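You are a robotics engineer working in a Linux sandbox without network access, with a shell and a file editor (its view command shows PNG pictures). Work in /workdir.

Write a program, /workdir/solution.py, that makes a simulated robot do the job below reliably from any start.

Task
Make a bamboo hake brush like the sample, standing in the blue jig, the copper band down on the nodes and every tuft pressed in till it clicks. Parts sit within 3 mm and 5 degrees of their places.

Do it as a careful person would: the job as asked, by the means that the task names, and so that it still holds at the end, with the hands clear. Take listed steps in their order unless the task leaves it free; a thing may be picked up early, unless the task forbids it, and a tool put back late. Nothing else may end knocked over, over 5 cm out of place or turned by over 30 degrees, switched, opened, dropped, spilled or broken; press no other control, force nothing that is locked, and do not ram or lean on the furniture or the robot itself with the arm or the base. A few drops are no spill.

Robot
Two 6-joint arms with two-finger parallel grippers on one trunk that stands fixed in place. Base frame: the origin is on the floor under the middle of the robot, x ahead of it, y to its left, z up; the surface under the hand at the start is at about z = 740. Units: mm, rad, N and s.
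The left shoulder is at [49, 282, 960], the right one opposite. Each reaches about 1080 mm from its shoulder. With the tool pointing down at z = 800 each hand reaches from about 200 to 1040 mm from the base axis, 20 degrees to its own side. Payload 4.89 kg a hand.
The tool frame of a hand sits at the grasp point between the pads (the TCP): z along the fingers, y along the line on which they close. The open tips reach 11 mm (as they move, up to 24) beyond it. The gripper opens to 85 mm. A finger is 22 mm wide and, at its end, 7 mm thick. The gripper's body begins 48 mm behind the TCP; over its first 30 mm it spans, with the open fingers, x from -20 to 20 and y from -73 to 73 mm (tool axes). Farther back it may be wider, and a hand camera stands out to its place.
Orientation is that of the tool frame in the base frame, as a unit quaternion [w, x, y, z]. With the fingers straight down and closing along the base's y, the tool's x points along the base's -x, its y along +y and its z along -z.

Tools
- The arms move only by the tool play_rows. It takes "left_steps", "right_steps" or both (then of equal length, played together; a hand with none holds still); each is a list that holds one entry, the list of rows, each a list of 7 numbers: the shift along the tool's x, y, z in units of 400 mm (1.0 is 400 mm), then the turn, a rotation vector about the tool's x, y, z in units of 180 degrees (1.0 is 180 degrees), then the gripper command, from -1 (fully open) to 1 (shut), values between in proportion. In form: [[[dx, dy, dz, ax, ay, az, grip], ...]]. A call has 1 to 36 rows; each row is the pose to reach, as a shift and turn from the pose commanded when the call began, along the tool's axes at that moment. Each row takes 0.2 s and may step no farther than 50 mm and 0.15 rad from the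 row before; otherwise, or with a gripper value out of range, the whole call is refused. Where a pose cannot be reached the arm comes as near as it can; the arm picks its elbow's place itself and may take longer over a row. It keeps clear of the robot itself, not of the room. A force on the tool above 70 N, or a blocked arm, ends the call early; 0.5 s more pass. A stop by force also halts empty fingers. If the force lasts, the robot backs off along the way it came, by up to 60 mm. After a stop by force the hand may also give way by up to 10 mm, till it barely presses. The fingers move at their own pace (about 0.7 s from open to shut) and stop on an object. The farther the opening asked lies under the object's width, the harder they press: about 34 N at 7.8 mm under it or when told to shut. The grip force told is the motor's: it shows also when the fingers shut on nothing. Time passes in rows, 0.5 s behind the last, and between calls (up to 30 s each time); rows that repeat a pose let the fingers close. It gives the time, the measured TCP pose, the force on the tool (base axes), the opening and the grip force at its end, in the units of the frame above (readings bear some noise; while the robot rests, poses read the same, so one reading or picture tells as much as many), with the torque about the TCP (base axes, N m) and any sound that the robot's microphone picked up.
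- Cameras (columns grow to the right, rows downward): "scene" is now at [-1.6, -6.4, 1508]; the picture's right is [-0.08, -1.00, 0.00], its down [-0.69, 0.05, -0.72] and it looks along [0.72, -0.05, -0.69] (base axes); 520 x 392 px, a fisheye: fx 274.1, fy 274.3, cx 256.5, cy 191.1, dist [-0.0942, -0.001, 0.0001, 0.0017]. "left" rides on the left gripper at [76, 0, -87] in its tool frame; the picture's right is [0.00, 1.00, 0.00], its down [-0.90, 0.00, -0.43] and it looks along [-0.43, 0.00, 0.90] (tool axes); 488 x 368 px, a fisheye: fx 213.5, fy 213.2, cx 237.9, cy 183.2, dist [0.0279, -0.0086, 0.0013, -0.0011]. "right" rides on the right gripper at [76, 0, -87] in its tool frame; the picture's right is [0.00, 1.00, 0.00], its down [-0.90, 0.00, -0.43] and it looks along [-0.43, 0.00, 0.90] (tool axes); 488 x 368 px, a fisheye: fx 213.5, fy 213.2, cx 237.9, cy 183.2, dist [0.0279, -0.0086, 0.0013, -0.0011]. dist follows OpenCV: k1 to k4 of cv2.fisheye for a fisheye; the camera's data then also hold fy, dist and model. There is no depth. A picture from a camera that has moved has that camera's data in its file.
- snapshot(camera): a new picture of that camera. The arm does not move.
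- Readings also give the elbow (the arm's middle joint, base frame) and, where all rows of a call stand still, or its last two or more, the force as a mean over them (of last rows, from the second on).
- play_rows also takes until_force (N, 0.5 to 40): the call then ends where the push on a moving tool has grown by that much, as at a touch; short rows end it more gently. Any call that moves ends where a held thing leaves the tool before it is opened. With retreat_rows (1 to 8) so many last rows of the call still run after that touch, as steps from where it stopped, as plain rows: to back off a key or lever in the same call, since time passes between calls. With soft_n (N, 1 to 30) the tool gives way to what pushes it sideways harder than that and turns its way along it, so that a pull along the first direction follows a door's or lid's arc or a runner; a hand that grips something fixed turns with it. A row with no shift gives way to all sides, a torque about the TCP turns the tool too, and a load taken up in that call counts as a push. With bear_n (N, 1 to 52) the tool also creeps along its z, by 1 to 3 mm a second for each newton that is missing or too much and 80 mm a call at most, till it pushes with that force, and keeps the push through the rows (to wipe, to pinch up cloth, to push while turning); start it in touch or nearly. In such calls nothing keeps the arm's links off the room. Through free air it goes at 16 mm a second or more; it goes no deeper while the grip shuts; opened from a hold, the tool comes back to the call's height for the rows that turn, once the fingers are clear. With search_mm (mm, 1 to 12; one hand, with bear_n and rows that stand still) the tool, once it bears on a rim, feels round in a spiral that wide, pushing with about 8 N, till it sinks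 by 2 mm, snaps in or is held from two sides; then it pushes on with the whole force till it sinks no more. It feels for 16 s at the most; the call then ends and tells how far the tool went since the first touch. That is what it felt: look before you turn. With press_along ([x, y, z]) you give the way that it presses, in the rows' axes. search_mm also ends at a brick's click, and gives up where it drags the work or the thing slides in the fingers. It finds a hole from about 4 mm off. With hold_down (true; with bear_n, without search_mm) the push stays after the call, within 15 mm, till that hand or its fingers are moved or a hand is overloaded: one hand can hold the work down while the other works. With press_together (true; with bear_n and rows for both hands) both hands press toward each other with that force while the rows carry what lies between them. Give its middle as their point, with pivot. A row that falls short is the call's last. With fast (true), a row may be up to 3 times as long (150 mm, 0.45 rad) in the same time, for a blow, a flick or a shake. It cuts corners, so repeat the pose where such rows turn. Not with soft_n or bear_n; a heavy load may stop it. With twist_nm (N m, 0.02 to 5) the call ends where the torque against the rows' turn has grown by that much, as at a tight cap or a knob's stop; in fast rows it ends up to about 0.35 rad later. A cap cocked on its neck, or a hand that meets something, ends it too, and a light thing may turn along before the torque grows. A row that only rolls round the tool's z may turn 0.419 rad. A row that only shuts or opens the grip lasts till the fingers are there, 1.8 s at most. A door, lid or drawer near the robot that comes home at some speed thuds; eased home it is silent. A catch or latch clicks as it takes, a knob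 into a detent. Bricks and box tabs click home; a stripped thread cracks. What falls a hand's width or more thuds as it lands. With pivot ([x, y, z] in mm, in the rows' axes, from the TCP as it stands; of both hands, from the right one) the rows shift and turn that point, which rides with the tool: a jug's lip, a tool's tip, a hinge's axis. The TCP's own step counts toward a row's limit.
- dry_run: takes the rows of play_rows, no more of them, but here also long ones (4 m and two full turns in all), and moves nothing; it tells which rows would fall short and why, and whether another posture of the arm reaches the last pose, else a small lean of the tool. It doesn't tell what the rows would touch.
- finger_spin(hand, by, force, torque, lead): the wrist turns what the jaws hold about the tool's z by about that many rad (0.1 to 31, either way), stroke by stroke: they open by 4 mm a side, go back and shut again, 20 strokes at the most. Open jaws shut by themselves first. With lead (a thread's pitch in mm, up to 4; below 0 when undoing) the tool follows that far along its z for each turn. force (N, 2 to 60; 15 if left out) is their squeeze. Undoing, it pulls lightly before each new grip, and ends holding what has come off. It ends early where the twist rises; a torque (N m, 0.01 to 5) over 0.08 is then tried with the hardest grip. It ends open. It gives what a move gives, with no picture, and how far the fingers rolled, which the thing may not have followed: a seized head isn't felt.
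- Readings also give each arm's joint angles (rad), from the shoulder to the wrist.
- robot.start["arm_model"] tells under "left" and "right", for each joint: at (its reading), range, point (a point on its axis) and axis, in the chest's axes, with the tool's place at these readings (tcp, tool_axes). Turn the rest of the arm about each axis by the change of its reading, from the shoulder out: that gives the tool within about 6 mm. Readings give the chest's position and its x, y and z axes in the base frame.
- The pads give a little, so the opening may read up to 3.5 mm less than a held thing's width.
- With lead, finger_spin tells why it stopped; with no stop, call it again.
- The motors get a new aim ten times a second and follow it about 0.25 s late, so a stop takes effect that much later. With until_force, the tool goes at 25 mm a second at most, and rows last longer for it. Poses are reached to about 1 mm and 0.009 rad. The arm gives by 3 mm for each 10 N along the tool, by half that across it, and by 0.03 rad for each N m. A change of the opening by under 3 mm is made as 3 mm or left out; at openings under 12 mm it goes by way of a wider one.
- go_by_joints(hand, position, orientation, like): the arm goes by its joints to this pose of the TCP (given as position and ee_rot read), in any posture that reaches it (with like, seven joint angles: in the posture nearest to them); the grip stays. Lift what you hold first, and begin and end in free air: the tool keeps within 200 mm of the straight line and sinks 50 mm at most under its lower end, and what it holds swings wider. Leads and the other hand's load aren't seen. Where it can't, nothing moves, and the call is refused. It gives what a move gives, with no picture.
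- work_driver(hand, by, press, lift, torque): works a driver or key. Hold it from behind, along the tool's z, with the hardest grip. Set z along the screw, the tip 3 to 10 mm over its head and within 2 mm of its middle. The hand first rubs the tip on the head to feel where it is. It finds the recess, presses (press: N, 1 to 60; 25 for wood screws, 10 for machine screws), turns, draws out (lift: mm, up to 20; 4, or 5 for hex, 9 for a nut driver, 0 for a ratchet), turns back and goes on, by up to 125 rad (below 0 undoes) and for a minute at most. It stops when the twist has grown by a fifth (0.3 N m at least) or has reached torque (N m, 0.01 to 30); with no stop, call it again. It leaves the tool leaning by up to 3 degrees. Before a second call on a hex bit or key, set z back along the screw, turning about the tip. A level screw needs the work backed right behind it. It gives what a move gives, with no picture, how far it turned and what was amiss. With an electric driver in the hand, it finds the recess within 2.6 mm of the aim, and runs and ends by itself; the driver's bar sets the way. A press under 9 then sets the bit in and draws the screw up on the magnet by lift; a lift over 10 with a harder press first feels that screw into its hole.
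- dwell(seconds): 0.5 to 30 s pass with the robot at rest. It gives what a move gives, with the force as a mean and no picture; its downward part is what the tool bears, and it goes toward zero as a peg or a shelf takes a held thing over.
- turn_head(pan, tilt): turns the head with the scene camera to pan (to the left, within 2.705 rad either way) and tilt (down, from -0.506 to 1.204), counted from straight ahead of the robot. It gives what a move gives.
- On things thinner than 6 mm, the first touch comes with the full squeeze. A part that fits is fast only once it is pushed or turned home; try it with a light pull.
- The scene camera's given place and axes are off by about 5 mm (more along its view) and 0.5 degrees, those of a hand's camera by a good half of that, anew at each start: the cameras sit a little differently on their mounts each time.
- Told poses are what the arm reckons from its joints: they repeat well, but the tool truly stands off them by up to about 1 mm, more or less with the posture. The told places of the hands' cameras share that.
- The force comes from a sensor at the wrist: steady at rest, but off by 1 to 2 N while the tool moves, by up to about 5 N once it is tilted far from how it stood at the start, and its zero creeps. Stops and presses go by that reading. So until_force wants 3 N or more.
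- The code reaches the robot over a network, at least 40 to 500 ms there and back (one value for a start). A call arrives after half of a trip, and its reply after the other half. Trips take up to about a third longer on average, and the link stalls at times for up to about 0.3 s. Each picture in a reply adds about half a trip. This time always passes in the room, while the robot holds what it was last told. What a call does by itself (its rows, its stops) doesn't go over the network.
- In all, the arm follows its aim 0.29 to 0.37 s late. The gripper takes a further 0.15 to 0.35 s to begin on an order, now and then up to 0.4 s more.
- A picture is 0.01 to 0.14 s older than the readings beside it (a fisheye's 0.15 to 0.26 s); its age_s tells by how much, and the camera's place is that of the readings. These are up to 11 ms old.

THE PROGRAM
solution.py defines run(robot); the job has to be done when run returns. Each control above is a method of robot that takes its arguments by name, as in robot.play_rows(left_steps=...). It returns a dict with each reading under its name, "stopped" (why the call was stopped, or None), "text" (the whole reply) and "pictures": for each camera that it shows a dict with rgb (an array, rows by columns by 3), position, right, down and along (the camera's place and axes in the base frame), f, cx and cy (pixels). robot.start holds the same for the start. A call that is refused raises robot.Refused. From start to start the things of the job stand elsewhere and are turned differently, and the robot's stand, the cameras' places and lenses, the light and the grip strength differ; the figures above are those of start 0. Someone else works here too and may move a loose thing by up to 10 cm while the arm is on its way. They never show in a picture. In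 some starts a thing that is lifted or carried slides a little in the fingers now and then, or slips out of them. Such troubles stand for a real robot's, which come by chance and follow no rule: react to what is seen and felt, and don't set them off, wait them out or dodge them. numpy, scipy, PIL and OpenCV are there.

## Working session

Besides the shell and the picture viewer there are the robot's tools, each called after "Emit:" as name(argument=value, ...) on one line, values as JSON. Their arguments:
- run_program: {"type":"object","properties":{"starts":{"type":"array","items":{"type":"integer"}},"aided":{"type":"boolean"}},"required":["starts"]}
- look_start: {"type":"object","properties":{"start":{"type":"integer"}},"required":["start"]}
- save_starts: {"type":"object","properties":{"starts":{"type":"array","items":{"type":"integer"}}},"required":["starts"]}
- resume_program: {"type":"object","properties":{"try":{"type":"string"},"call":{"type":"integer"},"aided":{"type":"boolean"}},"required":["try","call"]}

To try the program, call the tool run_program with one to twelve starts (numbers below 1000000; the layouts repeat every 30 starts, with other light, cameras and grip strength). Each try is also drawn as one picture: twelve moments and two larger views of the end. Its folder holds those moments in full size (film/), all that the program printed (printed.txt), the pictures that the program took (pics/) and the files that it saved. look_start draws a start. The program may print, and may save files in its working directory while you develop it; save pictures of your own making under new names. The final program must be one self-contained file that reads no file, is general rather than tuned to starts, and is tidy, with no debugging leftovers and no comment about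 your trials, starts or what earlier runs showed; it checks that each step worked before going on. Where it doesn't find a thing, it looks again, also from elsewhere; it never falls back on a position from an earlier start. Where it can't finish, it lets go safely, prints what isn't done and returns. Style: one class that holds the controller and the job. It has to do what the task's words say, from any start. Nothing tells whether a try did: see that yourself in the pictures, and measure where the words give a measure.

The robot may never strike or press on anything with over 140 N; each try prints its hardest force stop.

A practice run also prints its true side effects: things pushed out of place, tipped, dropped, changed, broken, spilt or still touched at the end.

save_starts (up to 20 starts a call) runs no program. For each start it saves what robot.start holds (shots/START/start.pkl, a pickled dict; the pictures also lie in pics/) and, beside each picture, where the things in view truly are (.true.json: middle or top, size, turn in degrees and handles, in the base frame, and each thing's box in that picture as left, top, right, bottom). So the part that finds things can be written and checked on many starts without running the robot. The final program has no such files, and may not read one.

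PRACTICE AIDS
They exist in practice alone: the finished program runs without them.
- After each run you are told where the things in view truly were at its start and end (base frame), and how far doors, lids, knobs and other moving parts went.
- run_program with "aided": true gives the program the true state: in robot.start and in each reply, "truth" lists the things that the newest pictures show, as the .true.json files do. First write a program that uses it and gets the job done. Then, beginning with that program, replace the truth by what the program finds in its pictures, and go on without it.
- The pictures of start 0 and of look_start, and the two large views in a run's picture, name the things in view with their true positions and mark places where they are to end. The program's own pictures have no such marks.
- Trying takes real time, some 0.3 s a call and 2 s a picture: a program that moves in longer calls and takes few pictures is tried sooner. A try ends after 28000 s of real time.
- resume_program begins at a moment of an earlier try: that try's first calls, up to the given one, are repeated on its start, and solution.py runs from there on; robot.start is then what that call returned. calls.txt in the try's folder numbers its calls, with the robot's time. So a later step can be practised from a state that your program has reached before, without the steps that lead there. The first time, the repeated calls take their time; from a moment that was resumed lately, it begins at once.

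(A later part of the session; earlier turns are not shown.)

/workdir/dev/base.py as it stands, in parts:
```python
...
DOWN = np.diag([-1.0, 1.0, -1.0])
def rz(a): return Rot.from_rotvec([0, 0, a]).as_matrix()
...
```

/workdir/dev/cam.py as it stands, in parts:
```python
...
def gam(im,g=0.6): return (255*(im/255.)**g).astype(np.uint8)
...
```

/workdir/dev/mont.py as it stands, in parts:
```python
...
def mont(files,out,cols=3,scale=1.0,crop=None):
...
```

View /workdir/v/a.png

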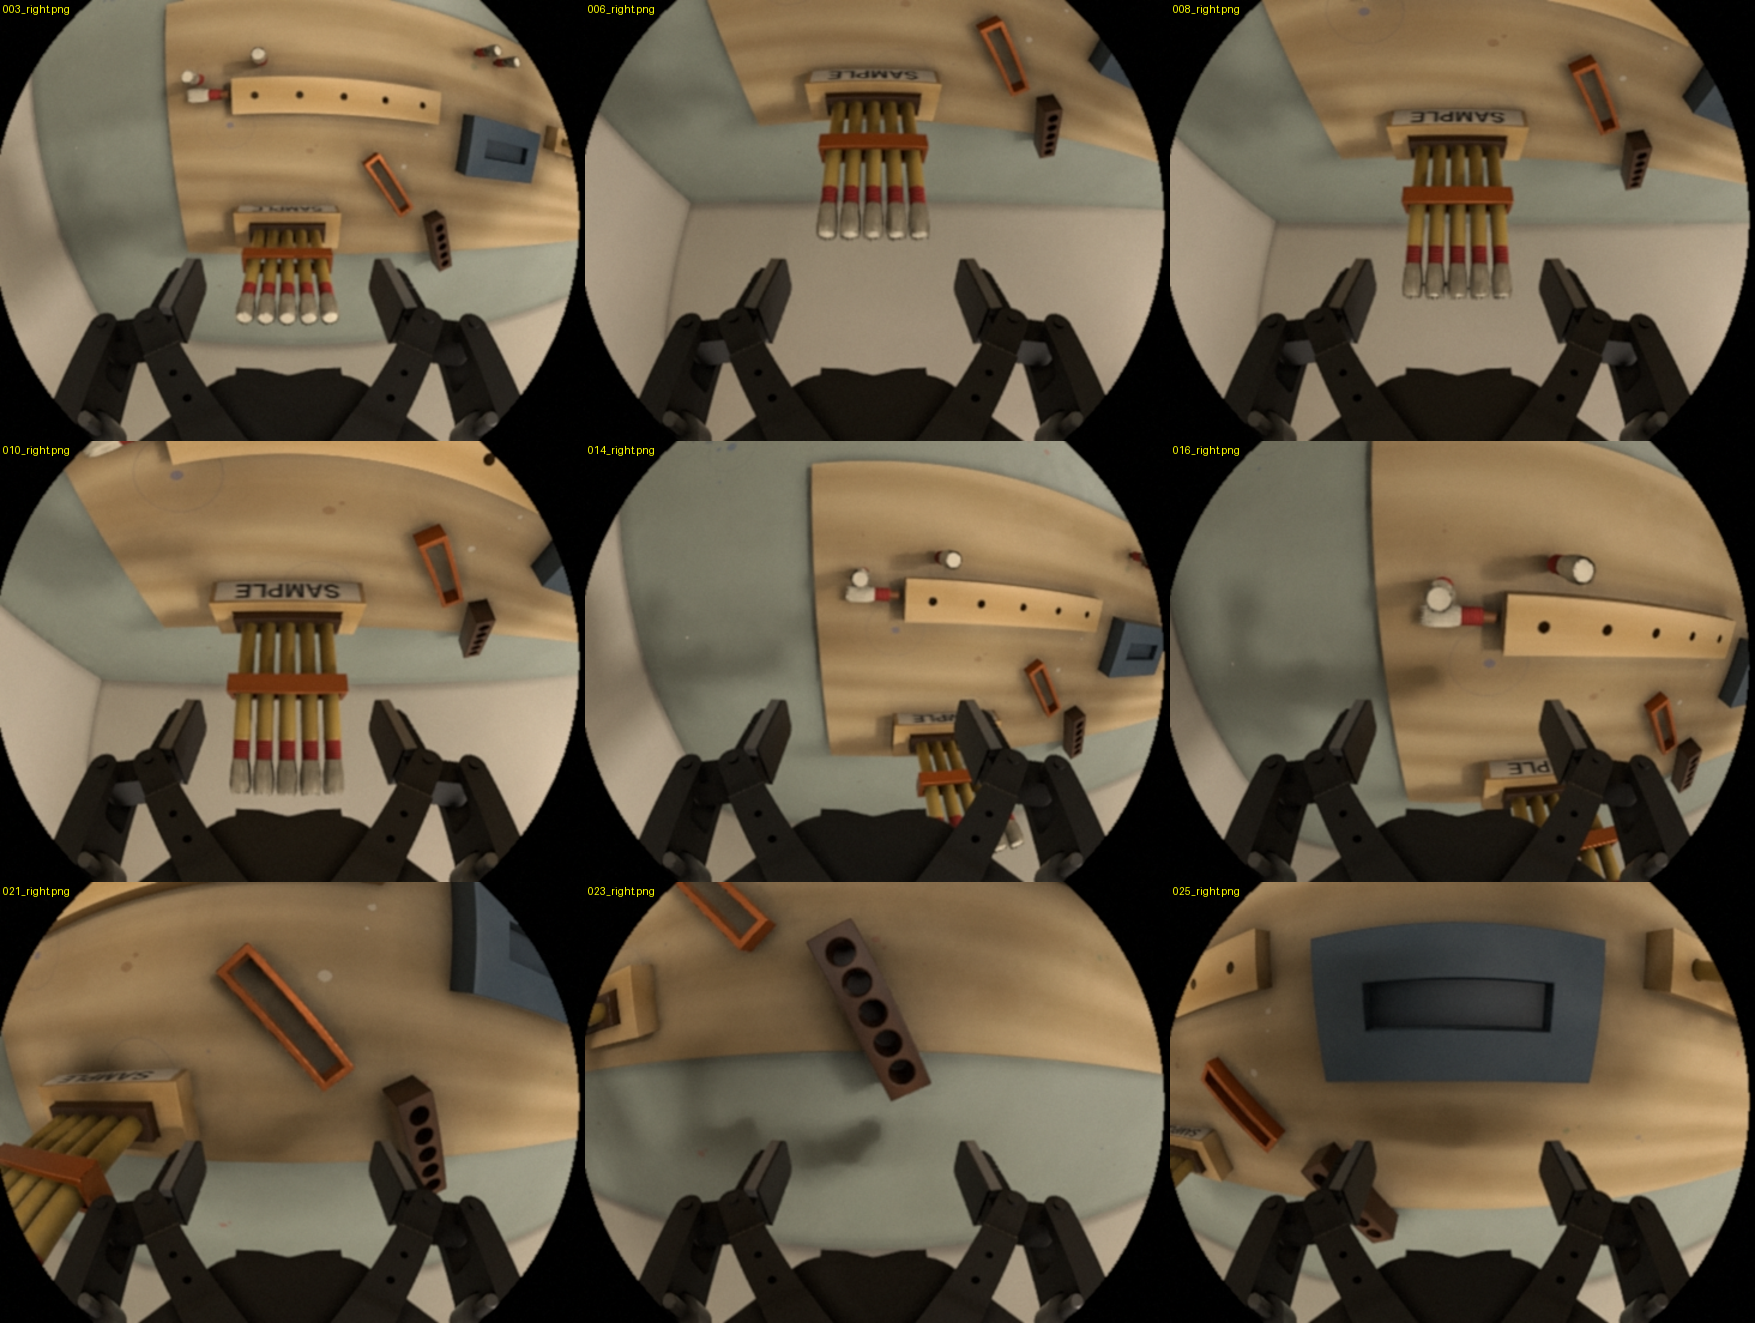

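View /workdir/v/b.png

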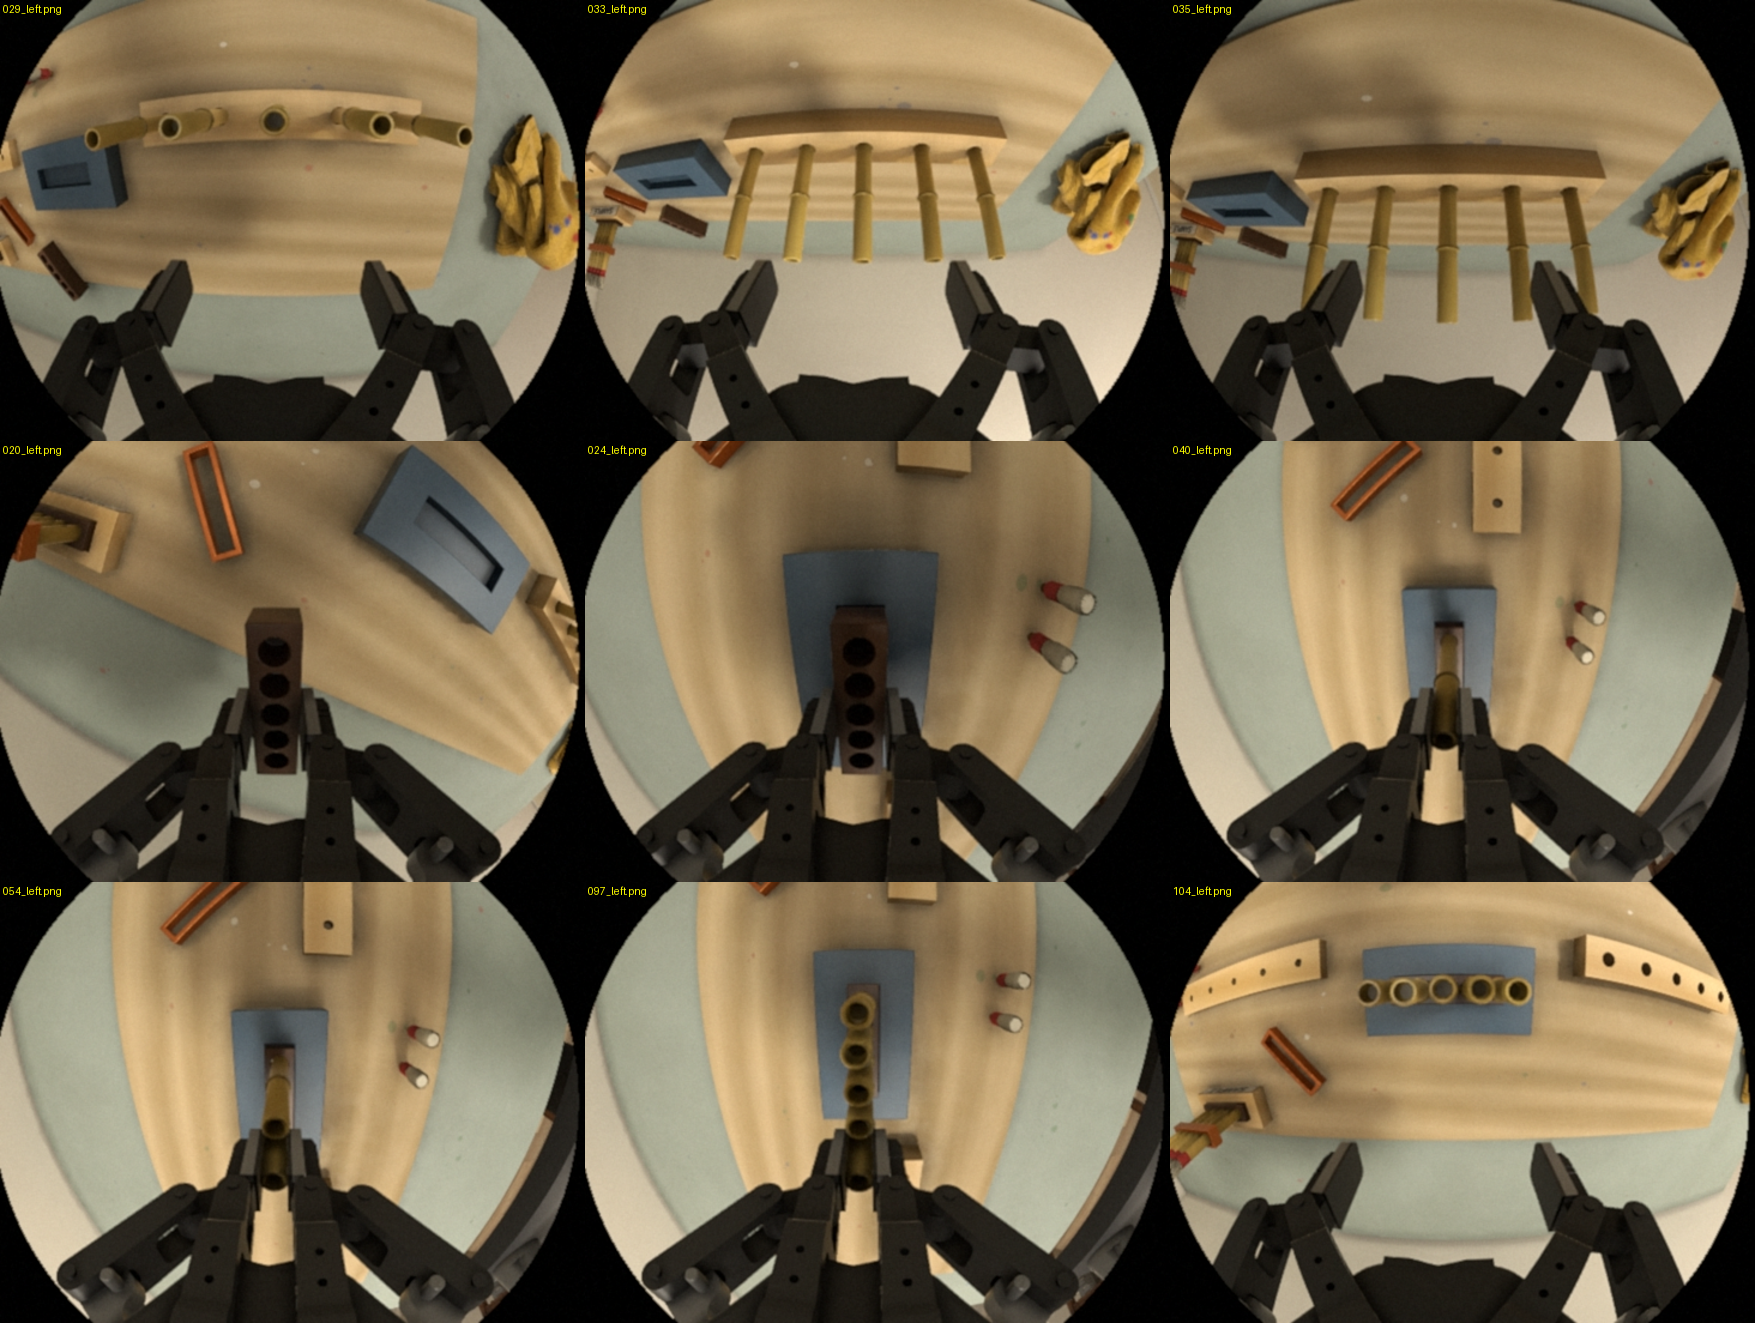

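View /workdir/v/c.png

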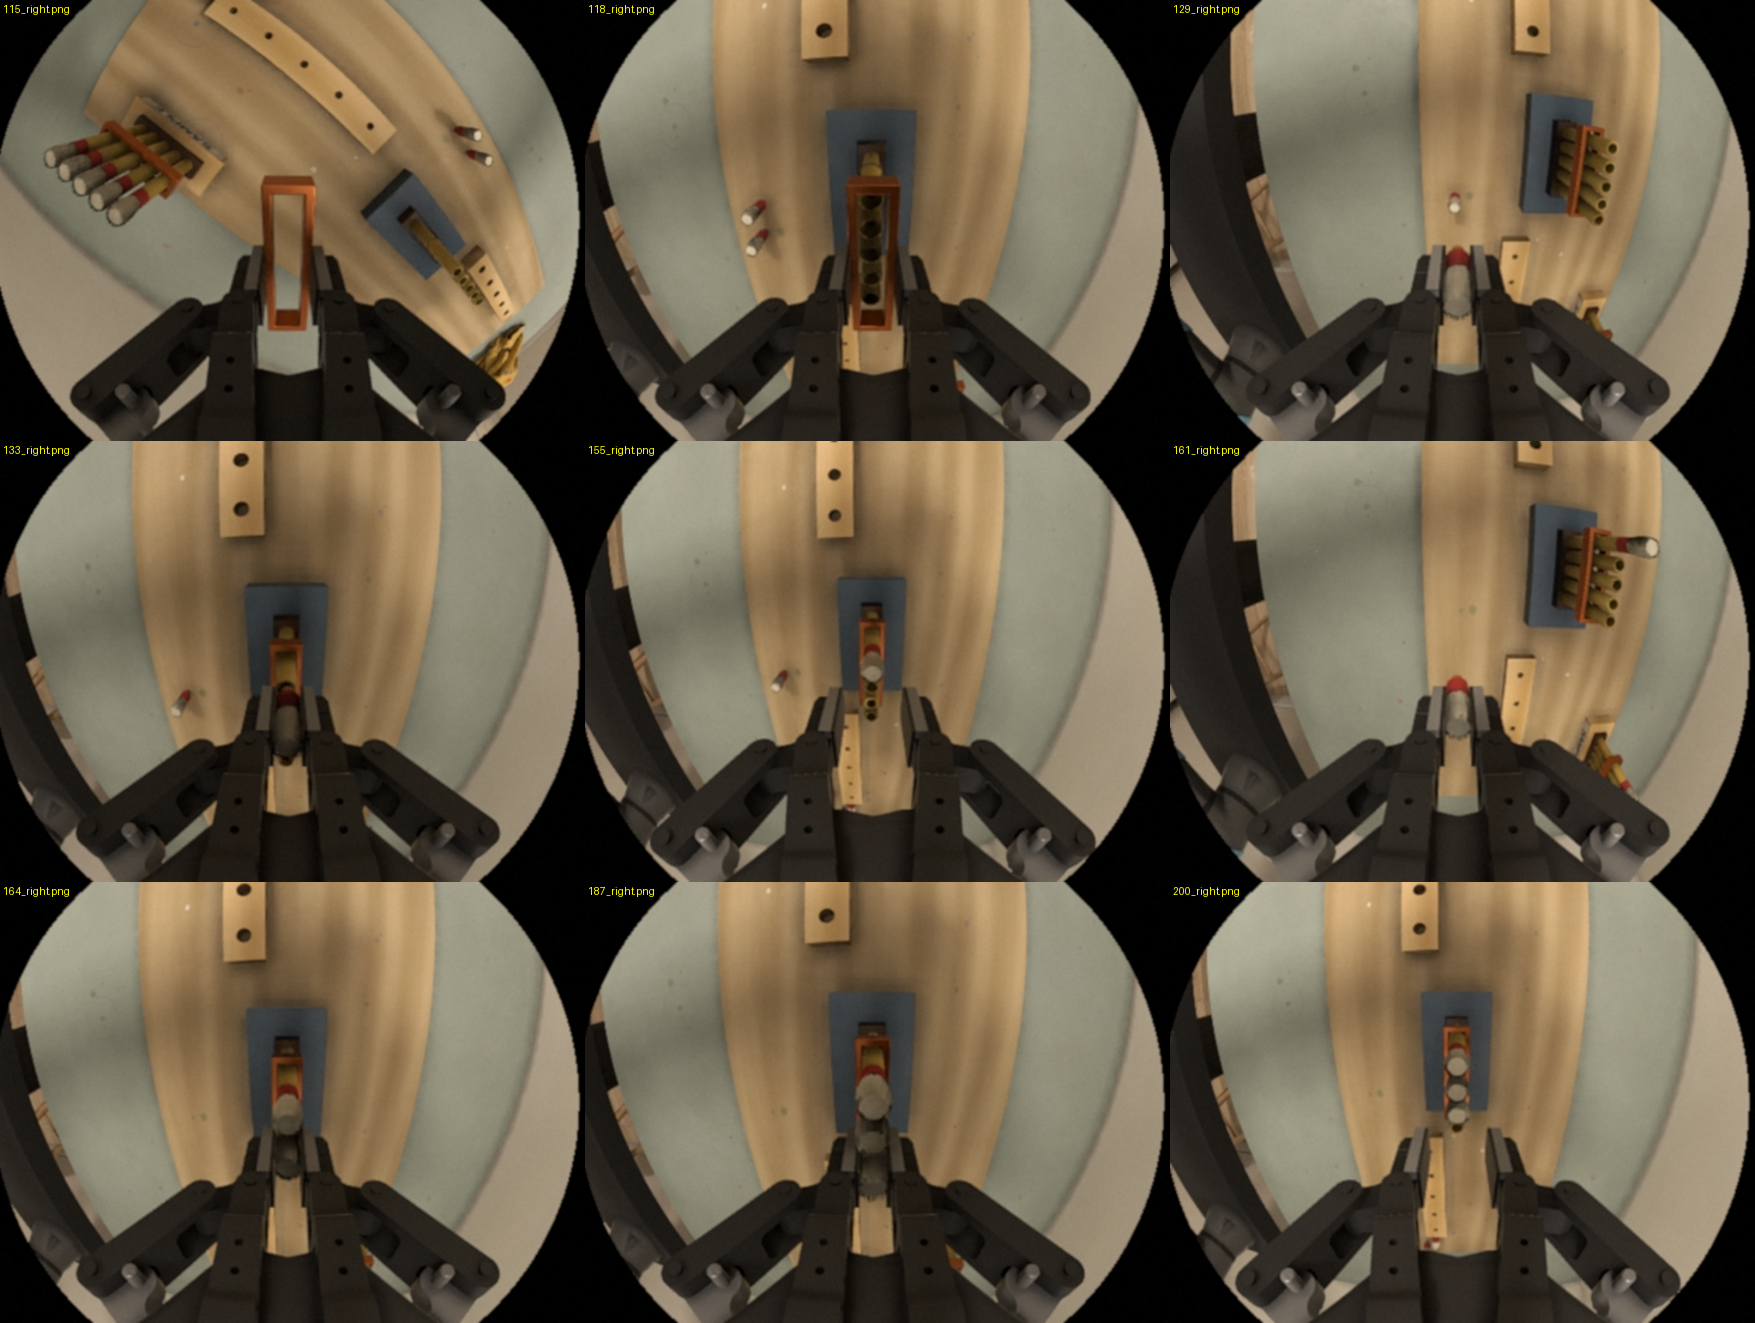

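```bash
cd /workdir; python3 -c "
import pickle,pprint
d=pickle.load(open('shots/0/start.pkl','rb'))
print(d.keys()); pprint.pprint(d['arm_model'],width=200,compact=True)
"; grep -n "RESYNC" -A3 runs/005_start0/printed.txt | head -20; tail -5 runs/009_start0/calls.txt; cat dev/e6.py | head -50
```

```text
dict_keys(['stopped', 'text', 'time', 'left_position', 'left_ee_rot', 'left_ft_force', 'left_wrist_torque', 'left_grip_width', 'left_grip_force', 'left_joint angles', 'left_elbow', 'right_position', 'right_ee_rot', 'right_ft_force', 'right_wrist_torque', 'right_grip_width', 'right_grip_force', 'right_joint angles', 'right_elbow', 'chest position', 'chest axes', 'head pan, tilt', 'pictures', 'arm_model'])
{'left': {'at': [0.07906, 0.23632, 0.0, 1.60396, 1.84097, 1.5701, 0.07906],
          'axis': [[0.0, 0.0, -1.0], [0.079, 0.9969, 0.0], [0.0, 0.0, 0.0], [0.079, 0.9969, 0.0], [-0.079, -0.9969, 0.0], [0.9969, -0.079, 0.0006], [-0.0005, 0.0007, 1.0]],
          'point': [[60.0, 420.0, 0.0], [49.1, 282.4, 0.0], [49.1, 282.4, 0.0], [158.7, 405.2, 413.2], [535.3, 375.3, 308.8], [525.3, 248.7, 308.8], [625.0, 240.7, 208.8]],
          'range': [[-2.96706, 2.96706], [-1.65806, 1.95477], [0.0, 0.0], [0.03491, 2.86234], [-1.15192, 4.76475], [-2.96706, 2.96706], [-3.05433, 3.05433]],
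          'slides': [False, False, False, False, False, False, False],
          'tcp': [625.1, 240.6, 66.8],
          'tool_axes': [[-1.0, 0.0, -0.0005], [0.0, 1.0, -0.0007], [0.0005, -0.0007, -1.0]]},
 'right': {'at': [-0.04869, 0.00646, 0.0, 1.88373, 1.89037, 1.5708, -0.048],
           'axis': [[0.0, 0.0, 1.0], [0.0486, 0.9988, 0.0], [0.0, 0.0, 0.0], [0.0486, 0.9988, 0.0], [-0.0486, -0.9988, 0.0], [-0.9988, 0.0486, 0.0], [0.0, 0.0, -1.0]],
           'point': [[60.0, -420.0, 0.0], [66.7, -282.2, 0.0], [66.7, -282.2, 0.0], [63.1, -413.1, 425.0], [434.8, -431.2, 301.9], [441.0, -304.4, 301.9], [540.9, -309.3, 201.9]],
           'range': [[-2.96706, 2.96706], [-1.65806, 1.95477], [0.0, 0.0], [0.03491, 2.86234], [-1.15192, 4.76475], [-2.96706, 2.96706], [-3.05433, 3.05433]],
           'slides': [False, False, False, False, False, False, False],
           'tcp': [540.9, -309.3, 59.8],
           'tool_axes': [[-1.0, 0.0007, 0.0], [0.0007, 1.0, 0.0], [0.0, 0.0, -1.0]]}}
190 374.9 s play_rows
191 376.0 s play_rows
192 393.6 s play_rows
193 396.7 s play_rows
194 398.1 s play_rows
def tt(c, name):
    for t in c.last['truth']:
        if any(n in t['name'] for n in name.split()): print('      TRUE', t['name'], t['centre'], t['yaw'], t['tilt'], t['foot_top_z'])
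def run(robot):
    c = Ctl(robot)
    t0 = time.time()
    h = 'left'
    c.cmd[h] = (c.cmd[h][0], DOWN); c.cmd['right'] = (c.cmd['right'][0], DOWN)
    J = np.array([649.9, -15.0, 775])
    R = rz(90 * D) @ DOWN
    hy = J[1] + 33.2
    c.go(h, [650, hy, 960], R, width=30); c.snap(h)
    zg = 887 - 30 + 24.5
    c.go(h, [J[0], hy, zg], R, hold=2); c.show(h, 'at pipe')
    c.go(h, c.cmd[h][0], width=0, hold=5)
    c.go(h, [J[0], hy, zg + 28], step=10); tt(c, 'pipe')
    for dx, dy in [(0, .6), (0, 1.0), (0, 1.5), (0, 2.2), (.6, 0), (1.0, 0), (1.5, 0), (2.2, 0)]:
        c.go(h, [J[0] + dx, hy + dy, zg + 27], hold=1)
        c.go(h, [J[0] + dx, hy + dy, zg + 10], step=1, until_force=4); c.show(h, 'pipe %s %s: depth %.1f' % (dx, dy, zg + 24 - c.pose(h)[0][2]))
        c.go(h, [J[0] + dx, hy + dy, zg + 27], hold=1)
    for dx, dy in [(0, 2.5)]:
        c.go(h, [J[0] + dx, hy + dy, zg + 25], hold=1)
        c.play(h, [c.cmd[h]] * 2, bear_n=6, search_mm=4); c.show(h, 'search'); tt(c, 'pipe')
    c.go(h, c.cmd[h][0], width=30, hold=4); c.show(h, 'open')
    c.go(h, [J[0], hy, 960]); tt(c, 'pipe bar'); print('real', time.time() - t0)
    c.go(h, [650, 350, 1000], DOWN)
    h = 'right'
    o = np.array([0.85, 0.35, 0])
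    J = np.array([650, -15.0, 775]) + o
    R = rz(41 * D) @ DOWN
    c.go(h, [600, -250, 1020], DOWN); c.go(h, [714, -192, 1020], R, width=45); c.snap(h)
    zg = 749 + 2 + 24.5
    c.go(h, o + [714, -192, zg], R, hold=2); c.show(h, 'at band')
    c.go(h, c.cmd[h][0], width=0, hold=5)
    c.go(h, [714, -192, 950])
    R = rz(-90 * D) @ DOWN
    c.go(h, [J[0], J[1], 950], R)
    zt = zg + 887 - 749
    for dx, dy in [(0, .8), (0, 1.5), (0, 2.2), (0, 3), (.6, 0), (1.0, 0), (1.5, 0), (2.2, 0)]:
        c.go(h, [J[0] + dx, J[1] + dy, zt + 3], hold=1)
        c.go(h, [J[0] + dx, J[1] + dy, zt - 12], step=1, until_force=4); c.show(h, 'band %s %s: depth %.1f' % (dx, dy, zt - c.pose(h)[0][2]))
        c.go(h, [J[0] + dx, J[1] + dy, zt + 3], hold=1)
    tt(c, 'pipe band')
    c.go(h, [J[0] + 2, J[1] + 1, zt + 1], hold=1)
    c.play(h, [c.cmd[h]] * 2, bear_n=6, search_mm=4); c.show(h, 'search'); tt(c, 'pipe band')
    c.go(h, c.cmd[h][0], width=40, hold=4); c.show(h, 'open')
    c.go(h, [J[0], J[1], 980]); tt(c, 'band pipe'); print('real', time.time() - t0)
    t = [527, -37]; depth = 24
    c.go(h, [*t, 980], R, width=32)
    zg = 798 - depth + 24.5
```

```bash
cd /workdir; cat dev/e2.py | head -40; python3 - <<'E'
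import pickle,numpy as np
np.set_printoptions(suppress=True,precision=4,linewidth=200)
d=pickle.load(open('shots/3/start.pkl','rb'))
for h in('left','right'):
    c=d['pictures'][h]; print({k:v for k,v in c.items() if k!='rgb'}, d[h+'_position'], d[h+'_ee_rot'])
for s in range(30):
    d=pickle.load(open(f'shots/{s}/start.pkl','rb'))
    print(s,d['chest position'],d['left_ee_rot'],d['right_ee_rot'],d['pictures']['left']['rgb'].shape,round(d['pictures']['left']['f']),np.array(d['pictures']['left']['position'])-d['left_position'], d['left_grip_width'])
E
grep -h "heard" runs/00[79]*/printed.txt | head -5; grep -h "grip t" runs/006*/printed.txt | head -3
```

```text
def truth(c, name, cam='scene'):
    r = c.r.snapshot(camera=cam)
    return [t for t in r['truth'] if name in t['name']]
def run(robot):
    c = Ctl(robot)
    J = np.array([650, -15, 775.])
    for h in ('left', 'right'):
        s = 1 if h == 'left' else -1
        for yaw, dz, off in [(0, 60, 0), (0, 130, 0), (60, 60, 0), (120, 60, 0), (160, 100, 0), (-60, 60, 0), (-120, 60, 0), (-160, 100, 0), (0, 60, -50), (0, 60, 40)]:
            R = rz(yaw * D) @ DOWN
            p = J + [0, 0, dz + 30] - R @ [40 + off, 0, 0]
            if abs(yaw - Rot.from_matrix(c.cmd[h][1] @ DOWN.T).as_rotvec()[2] / D) > 170:
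                c.go(h, p, DOWN)
            c.go(h, p, R, hold=2); c.show(h); c.snap(h, 'cal')
        c.go(h, [650, s * 300 - 15, 1000], DOWN)
    h = 'left'
    c.go(h, [740, 200, 1000], DOWN)
    for w in (85, 60, 45, 35, 24, 13, 0):
        c.go(h, [740, 230, 790], DOWN, width=w, hold=6); c.show(h, w); c.snap(h, 'w%d' % w)
        c.go(h, [740, 230, 752], DOWN, step=2, until_force=4); c.show(h, 'touch')
        print(c.last['text'][:200])
    c.go(h, [740, 230, 790], DOWN)
    c.save()
{'position': array([ 548.7,  252.6, 1174.4]), 'right': array([-0.0021,  1.    , -0.0005]), 'down': array([0.9022, 0.0021, 0.4315]), 'along': array([ 0.4315,  0.0004, -0.9022]), 'f': 213.5, 'cx': 237.9, 'cy': 183.2, 'fy': 213.2, 'dist': array([ 0.0279, -0.0086,  0.0013, -0.0011]), 'model': 'fisheye', 'age_s': 0.224} [625.4, 252.2, 1086.9] [0.0, -0.001, 1.0, 0.0]
{'position': array([ 590.9, -317. , 1118.3]), 'right': array([-0.0022,  1.    , -0.0011]), 'down': array([0.9027, 0.0025, 0.4303]), 'along': array([ 0.4303,  0.    , -0.9027]), 'f': 213.5, 'cx': 237.9, 'cy': 183.2, 'fy': 213.2, 'dist': array([ 0.0279, -0.0086,  0.0013, -0.0011]), 'model': 'fisheye', 'age_s': 0.174} [666.9, -316.4, 1032.1] [-0.001, -0.001, 1.0, 0.0]
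0 [0.0, -0.1, 960.1] [0.0, 0.0, 1.0, 0.0] [0.0, 0.0, 1.0, 0.0] (368, 488, 3) 214 [-76.9   0.   88. ] 85.2
1 [-0.1, 0.0, 960.1] [0.0, 0.0, 1.0, 0.0] [0.0, 0.0, 1.0, 0.0] (368, 488, 3) 214 [-77.2  -0.2  88.3] 85.3
2 [0.0, 0.0, 959.9] [0.0, -0.001, 1.0, 0.0] [0.0, -0.001, 1.0, 0.0] (368, 488, 3) 214 [-77.   -0.2  88. ] 85.1
3 [-0.1, 0.0, 960.0] [0.0, -0.001, 1.0, 0.0] [-0.001, -0.001, 1.0, 0.0] (368, 488, 3) 214 [-76.7   0.4  87.5] 85.2
4 [0.1, 0.0, 960.0] [0.0, 0.0, 1.0, 0.0] [0.0, 0.0, 1.0, 0.0] (368, 488, 3) 214 [-76.3   0.5  88.3] 85.2
5 [-0.1, 0.0, 960.0] [0.0, 0.0, 1.0, 0.0] [-0.001, 0.0, 1.0, 0.0] (368, 488, 3) 214 [-76.    0.3  87.4] 85.1
6 [-0.0, -0.2, 959.9] [0.0, 0.0, 1.0, 0.0] [0.0, 0.0, 1.0, 0.0] (368, 488, 3) 214 [-75.8  -0.1  88. ] 85.2
7 [-0.2, 0.1, 960.2] [0.0, -0.001, 1.0, 0.0] [0.0, -0.001, 1.0, -0.001] (368, 488, 3) 214 [-76.7   0.   88.2] 85.2
8 [-0.1, 0.1, 960.1] [0.0, -0.001, 1.0, -0.001] [0.0, 0.0, 1.0, 0.0] (368, 488, 3) 214 [-76.7   0.5  87.9] 85.1
9 [-0.0, -0.0, 959.8] [0.001, 0.0, 1.0, 0.0] [0.0, 0.001, 1.0, 0.0] (368, 488, 3) 214 [-76.3  -0.1  87.6] 85.3
10 [0.2, 0.0, 960.0] [0.0, 0.0, 1.0, 0.0] [0.0, 0.0, 1.0, 0.0] (368, 488, 3) 214 [-76.3   0.   88.1] 85.2
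11 [0.1, -0.0, 960.0] [0.0, 0.0, 1.0, 0.0] [0.0, 0.0, 1.0, 0.0] (368, 488, 3) 214 [-76.8  -0.6  88. ] 85.3
12 [-0.0, -0.1, 959.8] [0.0, 0.0, 1.0, 0.0] [0.0, 0.0, 1.0, 0.0] (368, 488, 3) 214 [-76.7   0.3  87.8] 85.2
13 [-0.0, 0.1, 959.9] [0.001, 0.0, 1.0, -0.001] [0.0, -0.001, 1.0, 0.0] (368, 488, 3) 214 [-77.1   0.2  87.7] 85.1
14 [0.0, 0.3, 960.1] [0.0, 0.0, 1.0, 0.0] [0.0, 0.0, 1.0, 0.0] (368, 488, 3) 214 [-76.2  -0.2  87.9] 85.2
15 [0.1, 0.1, 960.1] [0.0, 0.0, 1.0, 0.0] [0.0, 0.0, 1.0, 0.0] (368, 488, 3) 214 [-76.4   0.8  88.5] 85.2
16 [-0.0, -0.2, 959.9] [0.0, 0.0, 1.0, 0.0] [-0.001, 0.0, 1.0, 0.0] (368, 488, 3) 214 [-76.3   0.9  87.8] 85.2
17 [-0.1, 0.1, 960.0] [0.001, -0.001, 1.0, 0.001] [0.0, -0.002, 1.0, 0.0] (368, 488, 3) 214 [-76.    0.3  87.9] 85.3
18 [-0.1, -0.1, 960.0] [0.0, 0.0, 1.0, 0.0] [0.0, -0.001, 1.0, 0.0] (368, 488, 3) 214 [-75.9   0.   88.1] 85.1
19 [-0.0, 0.0, 960.0] [0.0, 0.0, 1.0, 0.0] [0.0, -0.001, 1.0, 0.0] (368, 488, 3) 214 [-76.    0.4  87.7] 85.1
20 [0.0, 0.0, 959.9] [0.0, 0.0, 1.0, 0.0] [0.0, 0.0, 1.0, 0.0] (368, 488, 3) 214 [-76.7   0.1  87.9] 85.2
21 [-0.0, 0.1, 959.9] [0.0, -0.001, 1.0, 0.0] [0.0, -0.001, 1.0, 0.0] (368, 488, 3) 214 [-76.2  -0.2  87.9] 85.3
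22 [-0.0, -0.1, 960.0] [0.0, 0.001, 1.0, 0.002] [0.001, 0.0, 1.0, 0.0] (368, 488, 3) 214 [-76.6   0.   88.2] 85.1
23 [-0.1, 0.1, 959.8] [0.0, 0.0, 1.0, 0.0] [0.0, 0.0, 1.0, 0.0] (368, 488, 3) 214 [-76.3   0.4  88.2] 85.0
24 [0.0, 0.2, 959.9] [0.001, -0.001, 1.0, 0.0] [0.0, -0.001, 1.0, 0.0] (368, 488, 3) 214 [-75.9  -0.4  88.5] 85.1
25 [-0.1, 0.2, 960.2] [0.001, 0.0, 1.0, 0.0] [0.001, 0.0, 1.0, 0.0] (368, 488, 3) 214 [-76.1   0.1  87.4] 85.3
26 [0.0, -0.1, 959.9] [-0.001, 0.001, 1.0, 0.0] [0.0, 0.0, 1.0, 0.0] (368, 488, 3) 214 [-75.7   0.2  88.5] 85.1
27 [0.1, 0.1, 960.1] [0.0, 0.0, 1.0, 0.0] [0.001, -0.002, 1.0, 0.0] (368, 488, 3) 214 [-76.7   0.   88. ] 85.1
28 [-0.2, 0.0, 959.9] [0.0, -0.002, 1.0, 0.0] [0.0, 0.0, 1.0, 0.0] (368, 488, 3) 214 [-76.5   0.4  87.8] 85.2
29 [0.0, 0.1, 960.1] [0.0, 0.0, 1.0, 0.0] [0.0, -0.001, 1.0, 0.0] (368, 488, 3) 214 [-76.1  -0.4  88.1] 85.2
push 15 t 202.7 p [651.6  19.2 913.3] err [0.8 0.6 5.8] [-0.16 -0.   -0.16] F [-0.7, -0.2, 12.7] w 13.6 34.6 stop  T [-0.1, 0.09, -0.01] ['heard: snap']
grip t 21.8 p [794.3 -99.  790.2] err [0.3 0.  0.7] [ 0.05 -0.22  0.07] F [0.1, 0.4, 0.4] w 24.0 33.5 stop  T [-0.05, 0.03, 0.01] []
grip t 41.2 p [610.2 133.1 867.6] err [0.2 0.1 0.1] [ 0.08 -0.24 -0.08] F [-0.1, 0.2, -0.3] w 12.8 33.3 stop  T [-0.02, 0.0, 0.0] []
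grip t 60.9 p [609.8 181.2 867.5] err [-0.2  0.2  0. ] [ 0.08 -0.24 -0.08] F [0.5, 0.6, 0.1] w 12.8 33.8 stop  T [-0.07, 0.07, 0.0] []
```

```bash
cd /workdir; cat > dev/chk.py <<'E'
import sys,pickle,re; sys.path.insert(0,'dev')
from base import *
L=pickle.load(open('runs/005_start0/log.pkl','rb'))
lines=[l for l in open('runs/005_start0/printed.txt') if l.startswith(' t ')]
k=0
for t,cam,r in L:
    if t!='cal': continue
    c=r['pictures'][cam]; l=lines[k]; k+=1
    p=np.array(re.search(r'p \[(.*?)\]',l).group(1).split(),float); e=np.array(re.search(r'err \[(.*?)\]',l).group(1).split(),float); er=np.array(re.search(r'err \[.*?\] \[(.*?)\]',l).group(1).split(),float)
    B=np.array([c['right'],c['down'],c['along']]).T
    a=np.deg2rad(25.5); M=np.array([[0,1,0],[-np.cos(a),0,-np.sin(a)],[-np.sin(a),0,np.cos(a)]]).T
    R=B@M.T; q=c['position']-R@[76.4,0,-88]
    yaw=np.arctan2(-R[0,1],R[1,1]); y0=round(yaw/D/20)*20*D
    print(cam,round(y0/D),'read-cmd',e,'cam-cmd',np.round(q-(p-e),2),'rot read',er,'cam',np.round(Rot.from_matrix(R@(rz(y0)@DOWN).T).as_rotvec()/D,2))
E
python3 dev/chk.py; head -12 runs/006_start0/printed.txt | cut -c1-110
```

```text
left 0 read-cmd [-0.1  0.1 -0.4] cam-cmd [-0.63 -0.02 -0.25] rot read [0. 0. 0.] cam [ 0.05 -0.04  0.  ]
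left 0 read-cmd [-0.2  0.2  0.4] cam-cmd [-0.29  0.31  0.59] rot read [-0.11  0.    0.  ] cam [ 0.05 -0.07  0.02]
left 60 read-cmd [-0.2 -0.   0.9] cam-cmd [-0.7   0.26  1.04] rot read [-0.11  0.2  -0.16] cam [-0.05  0.17 -0.05]
left 120 read-cmd [ 0.3 -0.1  0.1] cam-cmd [-0.05 -0.02  0.33] rot read [-0.31 -0.08 -0.  ] cam [-0.17 -0.12  0.03]
left 140 read-cmd [ 5.   6.1 -8.8] cam-cmd [ 4.55  6.23 -8.67] rot read [ -0.32   0.17 -10.13] cam [-0.12  0.12  9.89]
left -60 read-cmd [-4.4 -2.9 -8.3] cam-cmd [-4.78 -2.82 -8.34] rot read [-0.3   0.17 -9.89] cam [-0.2   0.16 -9.88]
left -120 read-cmd [-3.6  4.  -8.2] cam-cmd [-3.94  3.91 -8.22] rot read [-0.26 -0.02 -9.95] cam [-0.08 -0.02 -9.95]
left -160 read-cmd [-0.2  6.8 -8.6] cam-cmd [-0.36  6.97 -8.6 ] rot read [-0.25  0.07 -9.79] cam [-0.13 -0.03 -9.81]
left -20 read-cmd [ 2.5  1.6 -9. ] cam-cmd [ 2.18  1.73 -8.87] rot read [ -0.23  -0.   -10.33] cam [-0.13  0.01  9.77]
left -20 read-cmd [  0.8 -14.2  -8.9] cam-cmd [  0.75 -14.1   -8.6 ] rot read [ -0.23  -0.   -10.33] cam [-0.13  0.04  9.75]
right 0 read-cmd [ 0.   0.  -0.3] cam-cmd [ 0.58  0.51 -1.73] rot read [0. 0. 0.] cam [ 0.1  -0.05 -0.03]
right 0 read-cmd [ 0.3 -0.1  0.3] cam-cmd [ 0.94  0.45 -1.27] rot read [0. 0. 0.] cam [ 0.11 -0.02 -0.02]
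right 60 read-cmd [ 0.  -0.3 -0.3] cam-cmd [ 0.6  -0.05 -1.96] rot read [-0.21  0.14  0.16] cam [-0.16  0.11  0.2 ]
right 120 read-cmd [ 0.4 -0.7  0.3] cam-cmd [ 0.61 -0.27 -1.37] rot read [ 0.06  0.1  -0.1 ] cam [ 0.21 -0.02 -0.07]
right 160 read-cmd [ 0.2 -0.1  0. ] cam-cmd [ 0.73  0.16 -1.42] rot read [ 0.23 -0.04 -0.04] cam [ 0.29 -0.13 -0.07]
right -60 read-cmd [ 0.3 -0.3 -0.1] cam-cmd [ 0.67 -0.21 -1.85] rot read [-0.14  0.21 -0.26] cam [ 0.07  0.11 -0.23]
right -120 read-cmd [-0.2 -0.2  0.1] cam-cmd [ 0.7  -0.03 -1.65] rot read [ 0.06 -0.1   0.26] cam [ 0.23 -0.13  0.18]
right -160 read-cmd [ 4.  -4.9 -7.4] cam-cmd [ 4.63 -4.58 -8.9 ] rot read [ 0.02 -0.11  7.77] cam [ 0.14 -0.18  7.87]
right 0 read-cmd [ 1.9 -1.5 -7.7] cam-cmd [ 2.36 -1.17 -9.12] rot read [0.23 0.23 7.91] cam [0.26 0.18 7.94]
right 0 read-cmd [ 0.8 10.7 -7.4] cam-cmd [ 1.44 11.29 -8.93] rot read [0.23 0.23 7.91] cam [0.25 0.2  7.92]
same t 2.3 p [6.4990e+02 1.0000e-01 1.0002e+03] err [-0.1  0.1  0.2] [0. 0. 0.] F [0.3, 0.3, -0.5] w 85.2 0.2 
same t 3.7 p [6.4990e+02 3.0000e-01 1.0003e+03] err [-0.1  0.3  0.3] [0. 0. 0.] F [0.1, 0.1, -0.3] w 85.2 0.2 
same t 5.0 p [6.4990e+02 3.0000e-01 1.0003e+03] err [-0.1  0.3  0.3] [0. 0. 0.] F [0.1, 0.2, -0.5] w 85.2 0.0 
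same t 6.4 p [6.4990e+02 3.0000e-01 1.0003e+03] err [-0.1  0.3  0.3] [0. 0. 0.] F [0.3, -0.1, -0.2] w 85.2 0.1
step t 7.7 p [6.497e+02 2.000e-01 9.982e+02] err [-0.3  0.2  0.2] [0. 0. 0.] F [-0.3, 0.2, -0.2] w 85.2 0.1 st
step t 9.0 p [6.498e+02 2.000e-01 9.963e+02] err [-0.2  0.2  0.3] [0. 0. 0.] F [0.2, 0.2, 0.0] w 85.2 0.0 stop
step t 10.4 p [6.497e+02 1.000e-01 9.943e+02] err [-0.3  0.1  0.3] [0. 0. 0.] F [-0.3, 0.1, 0.3] w 85.2 0.0 st
step t 11.7 p [6.497e+02 2.000e-01 9.922e+02] err [-0.3  0.2  0.2] [0. 0. 0.] F [0.0, 0.0, 0.3] w 85.2 0.1 sto
step t 13.1 p [6.498e+02 5.000e-01 9.903e+02] err [-0.2  0.5  0.3] [0. 0. 0.] F [-0.3, 0.2, 0.4] w 85.2 0.1 st
step t 14.4 p [6.497e+02 2.000e-01 9.881e+02] err [-0.3  0.2  0.1] [0. 0. 0.] F [0.4, 0.0, 0.0] w 85.2 0.1 sto
dwell t 16.0 p [6.497e+02 2.000e-01 9.882e+02] err [-0.3  0.2  0.2] [0. 0. 0.] F [0.5, 0.1, -0.2] w 85.2 0.1 s
at bar t 19.4 p [794.2 -99.  790. ] err [0.2 0.  0.5] [ 0.05 -0.22  0.07] F [-0.2, 0.5, 0.6] w 45.2 0.0 stop  
```

```bash
cd /workdir; python3 - <<'E'
import sys; sys.path.insert(0,'dev')
from cam import *; from mont import mont
def crop(f,box,s):
    im=np.array(Image.open(f).convert('RGB').crop(box).resize(((box[2]-box[0])*s,(box[3]-box[1])*s),Image.BICUBIC)); return gam(im,.7)
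R='runs/00%d_start0/pics/%s.png'
ims=[crop(R%(4,'016_right'),(200,80,360,170),5),crop(R%(4,'010_right'),(165,205,325,295),5),crop(R%(7,'129_right'),(160,180,320,270),5),crop(R%(7,'161_right'),(160,180,320,270),5),crop(R%(6,'104_left'),(150,50,310,140),5),crop(R%(7,'161_right'),(270,60,430,150),5),crop(R%(4,'035_left'),(150,180,310,270),5),crop(R%(6,'054_left'),(160,140,320,260),4)]
mont(ims,'v/a.png',2)
E
```

```text
(no output)
```

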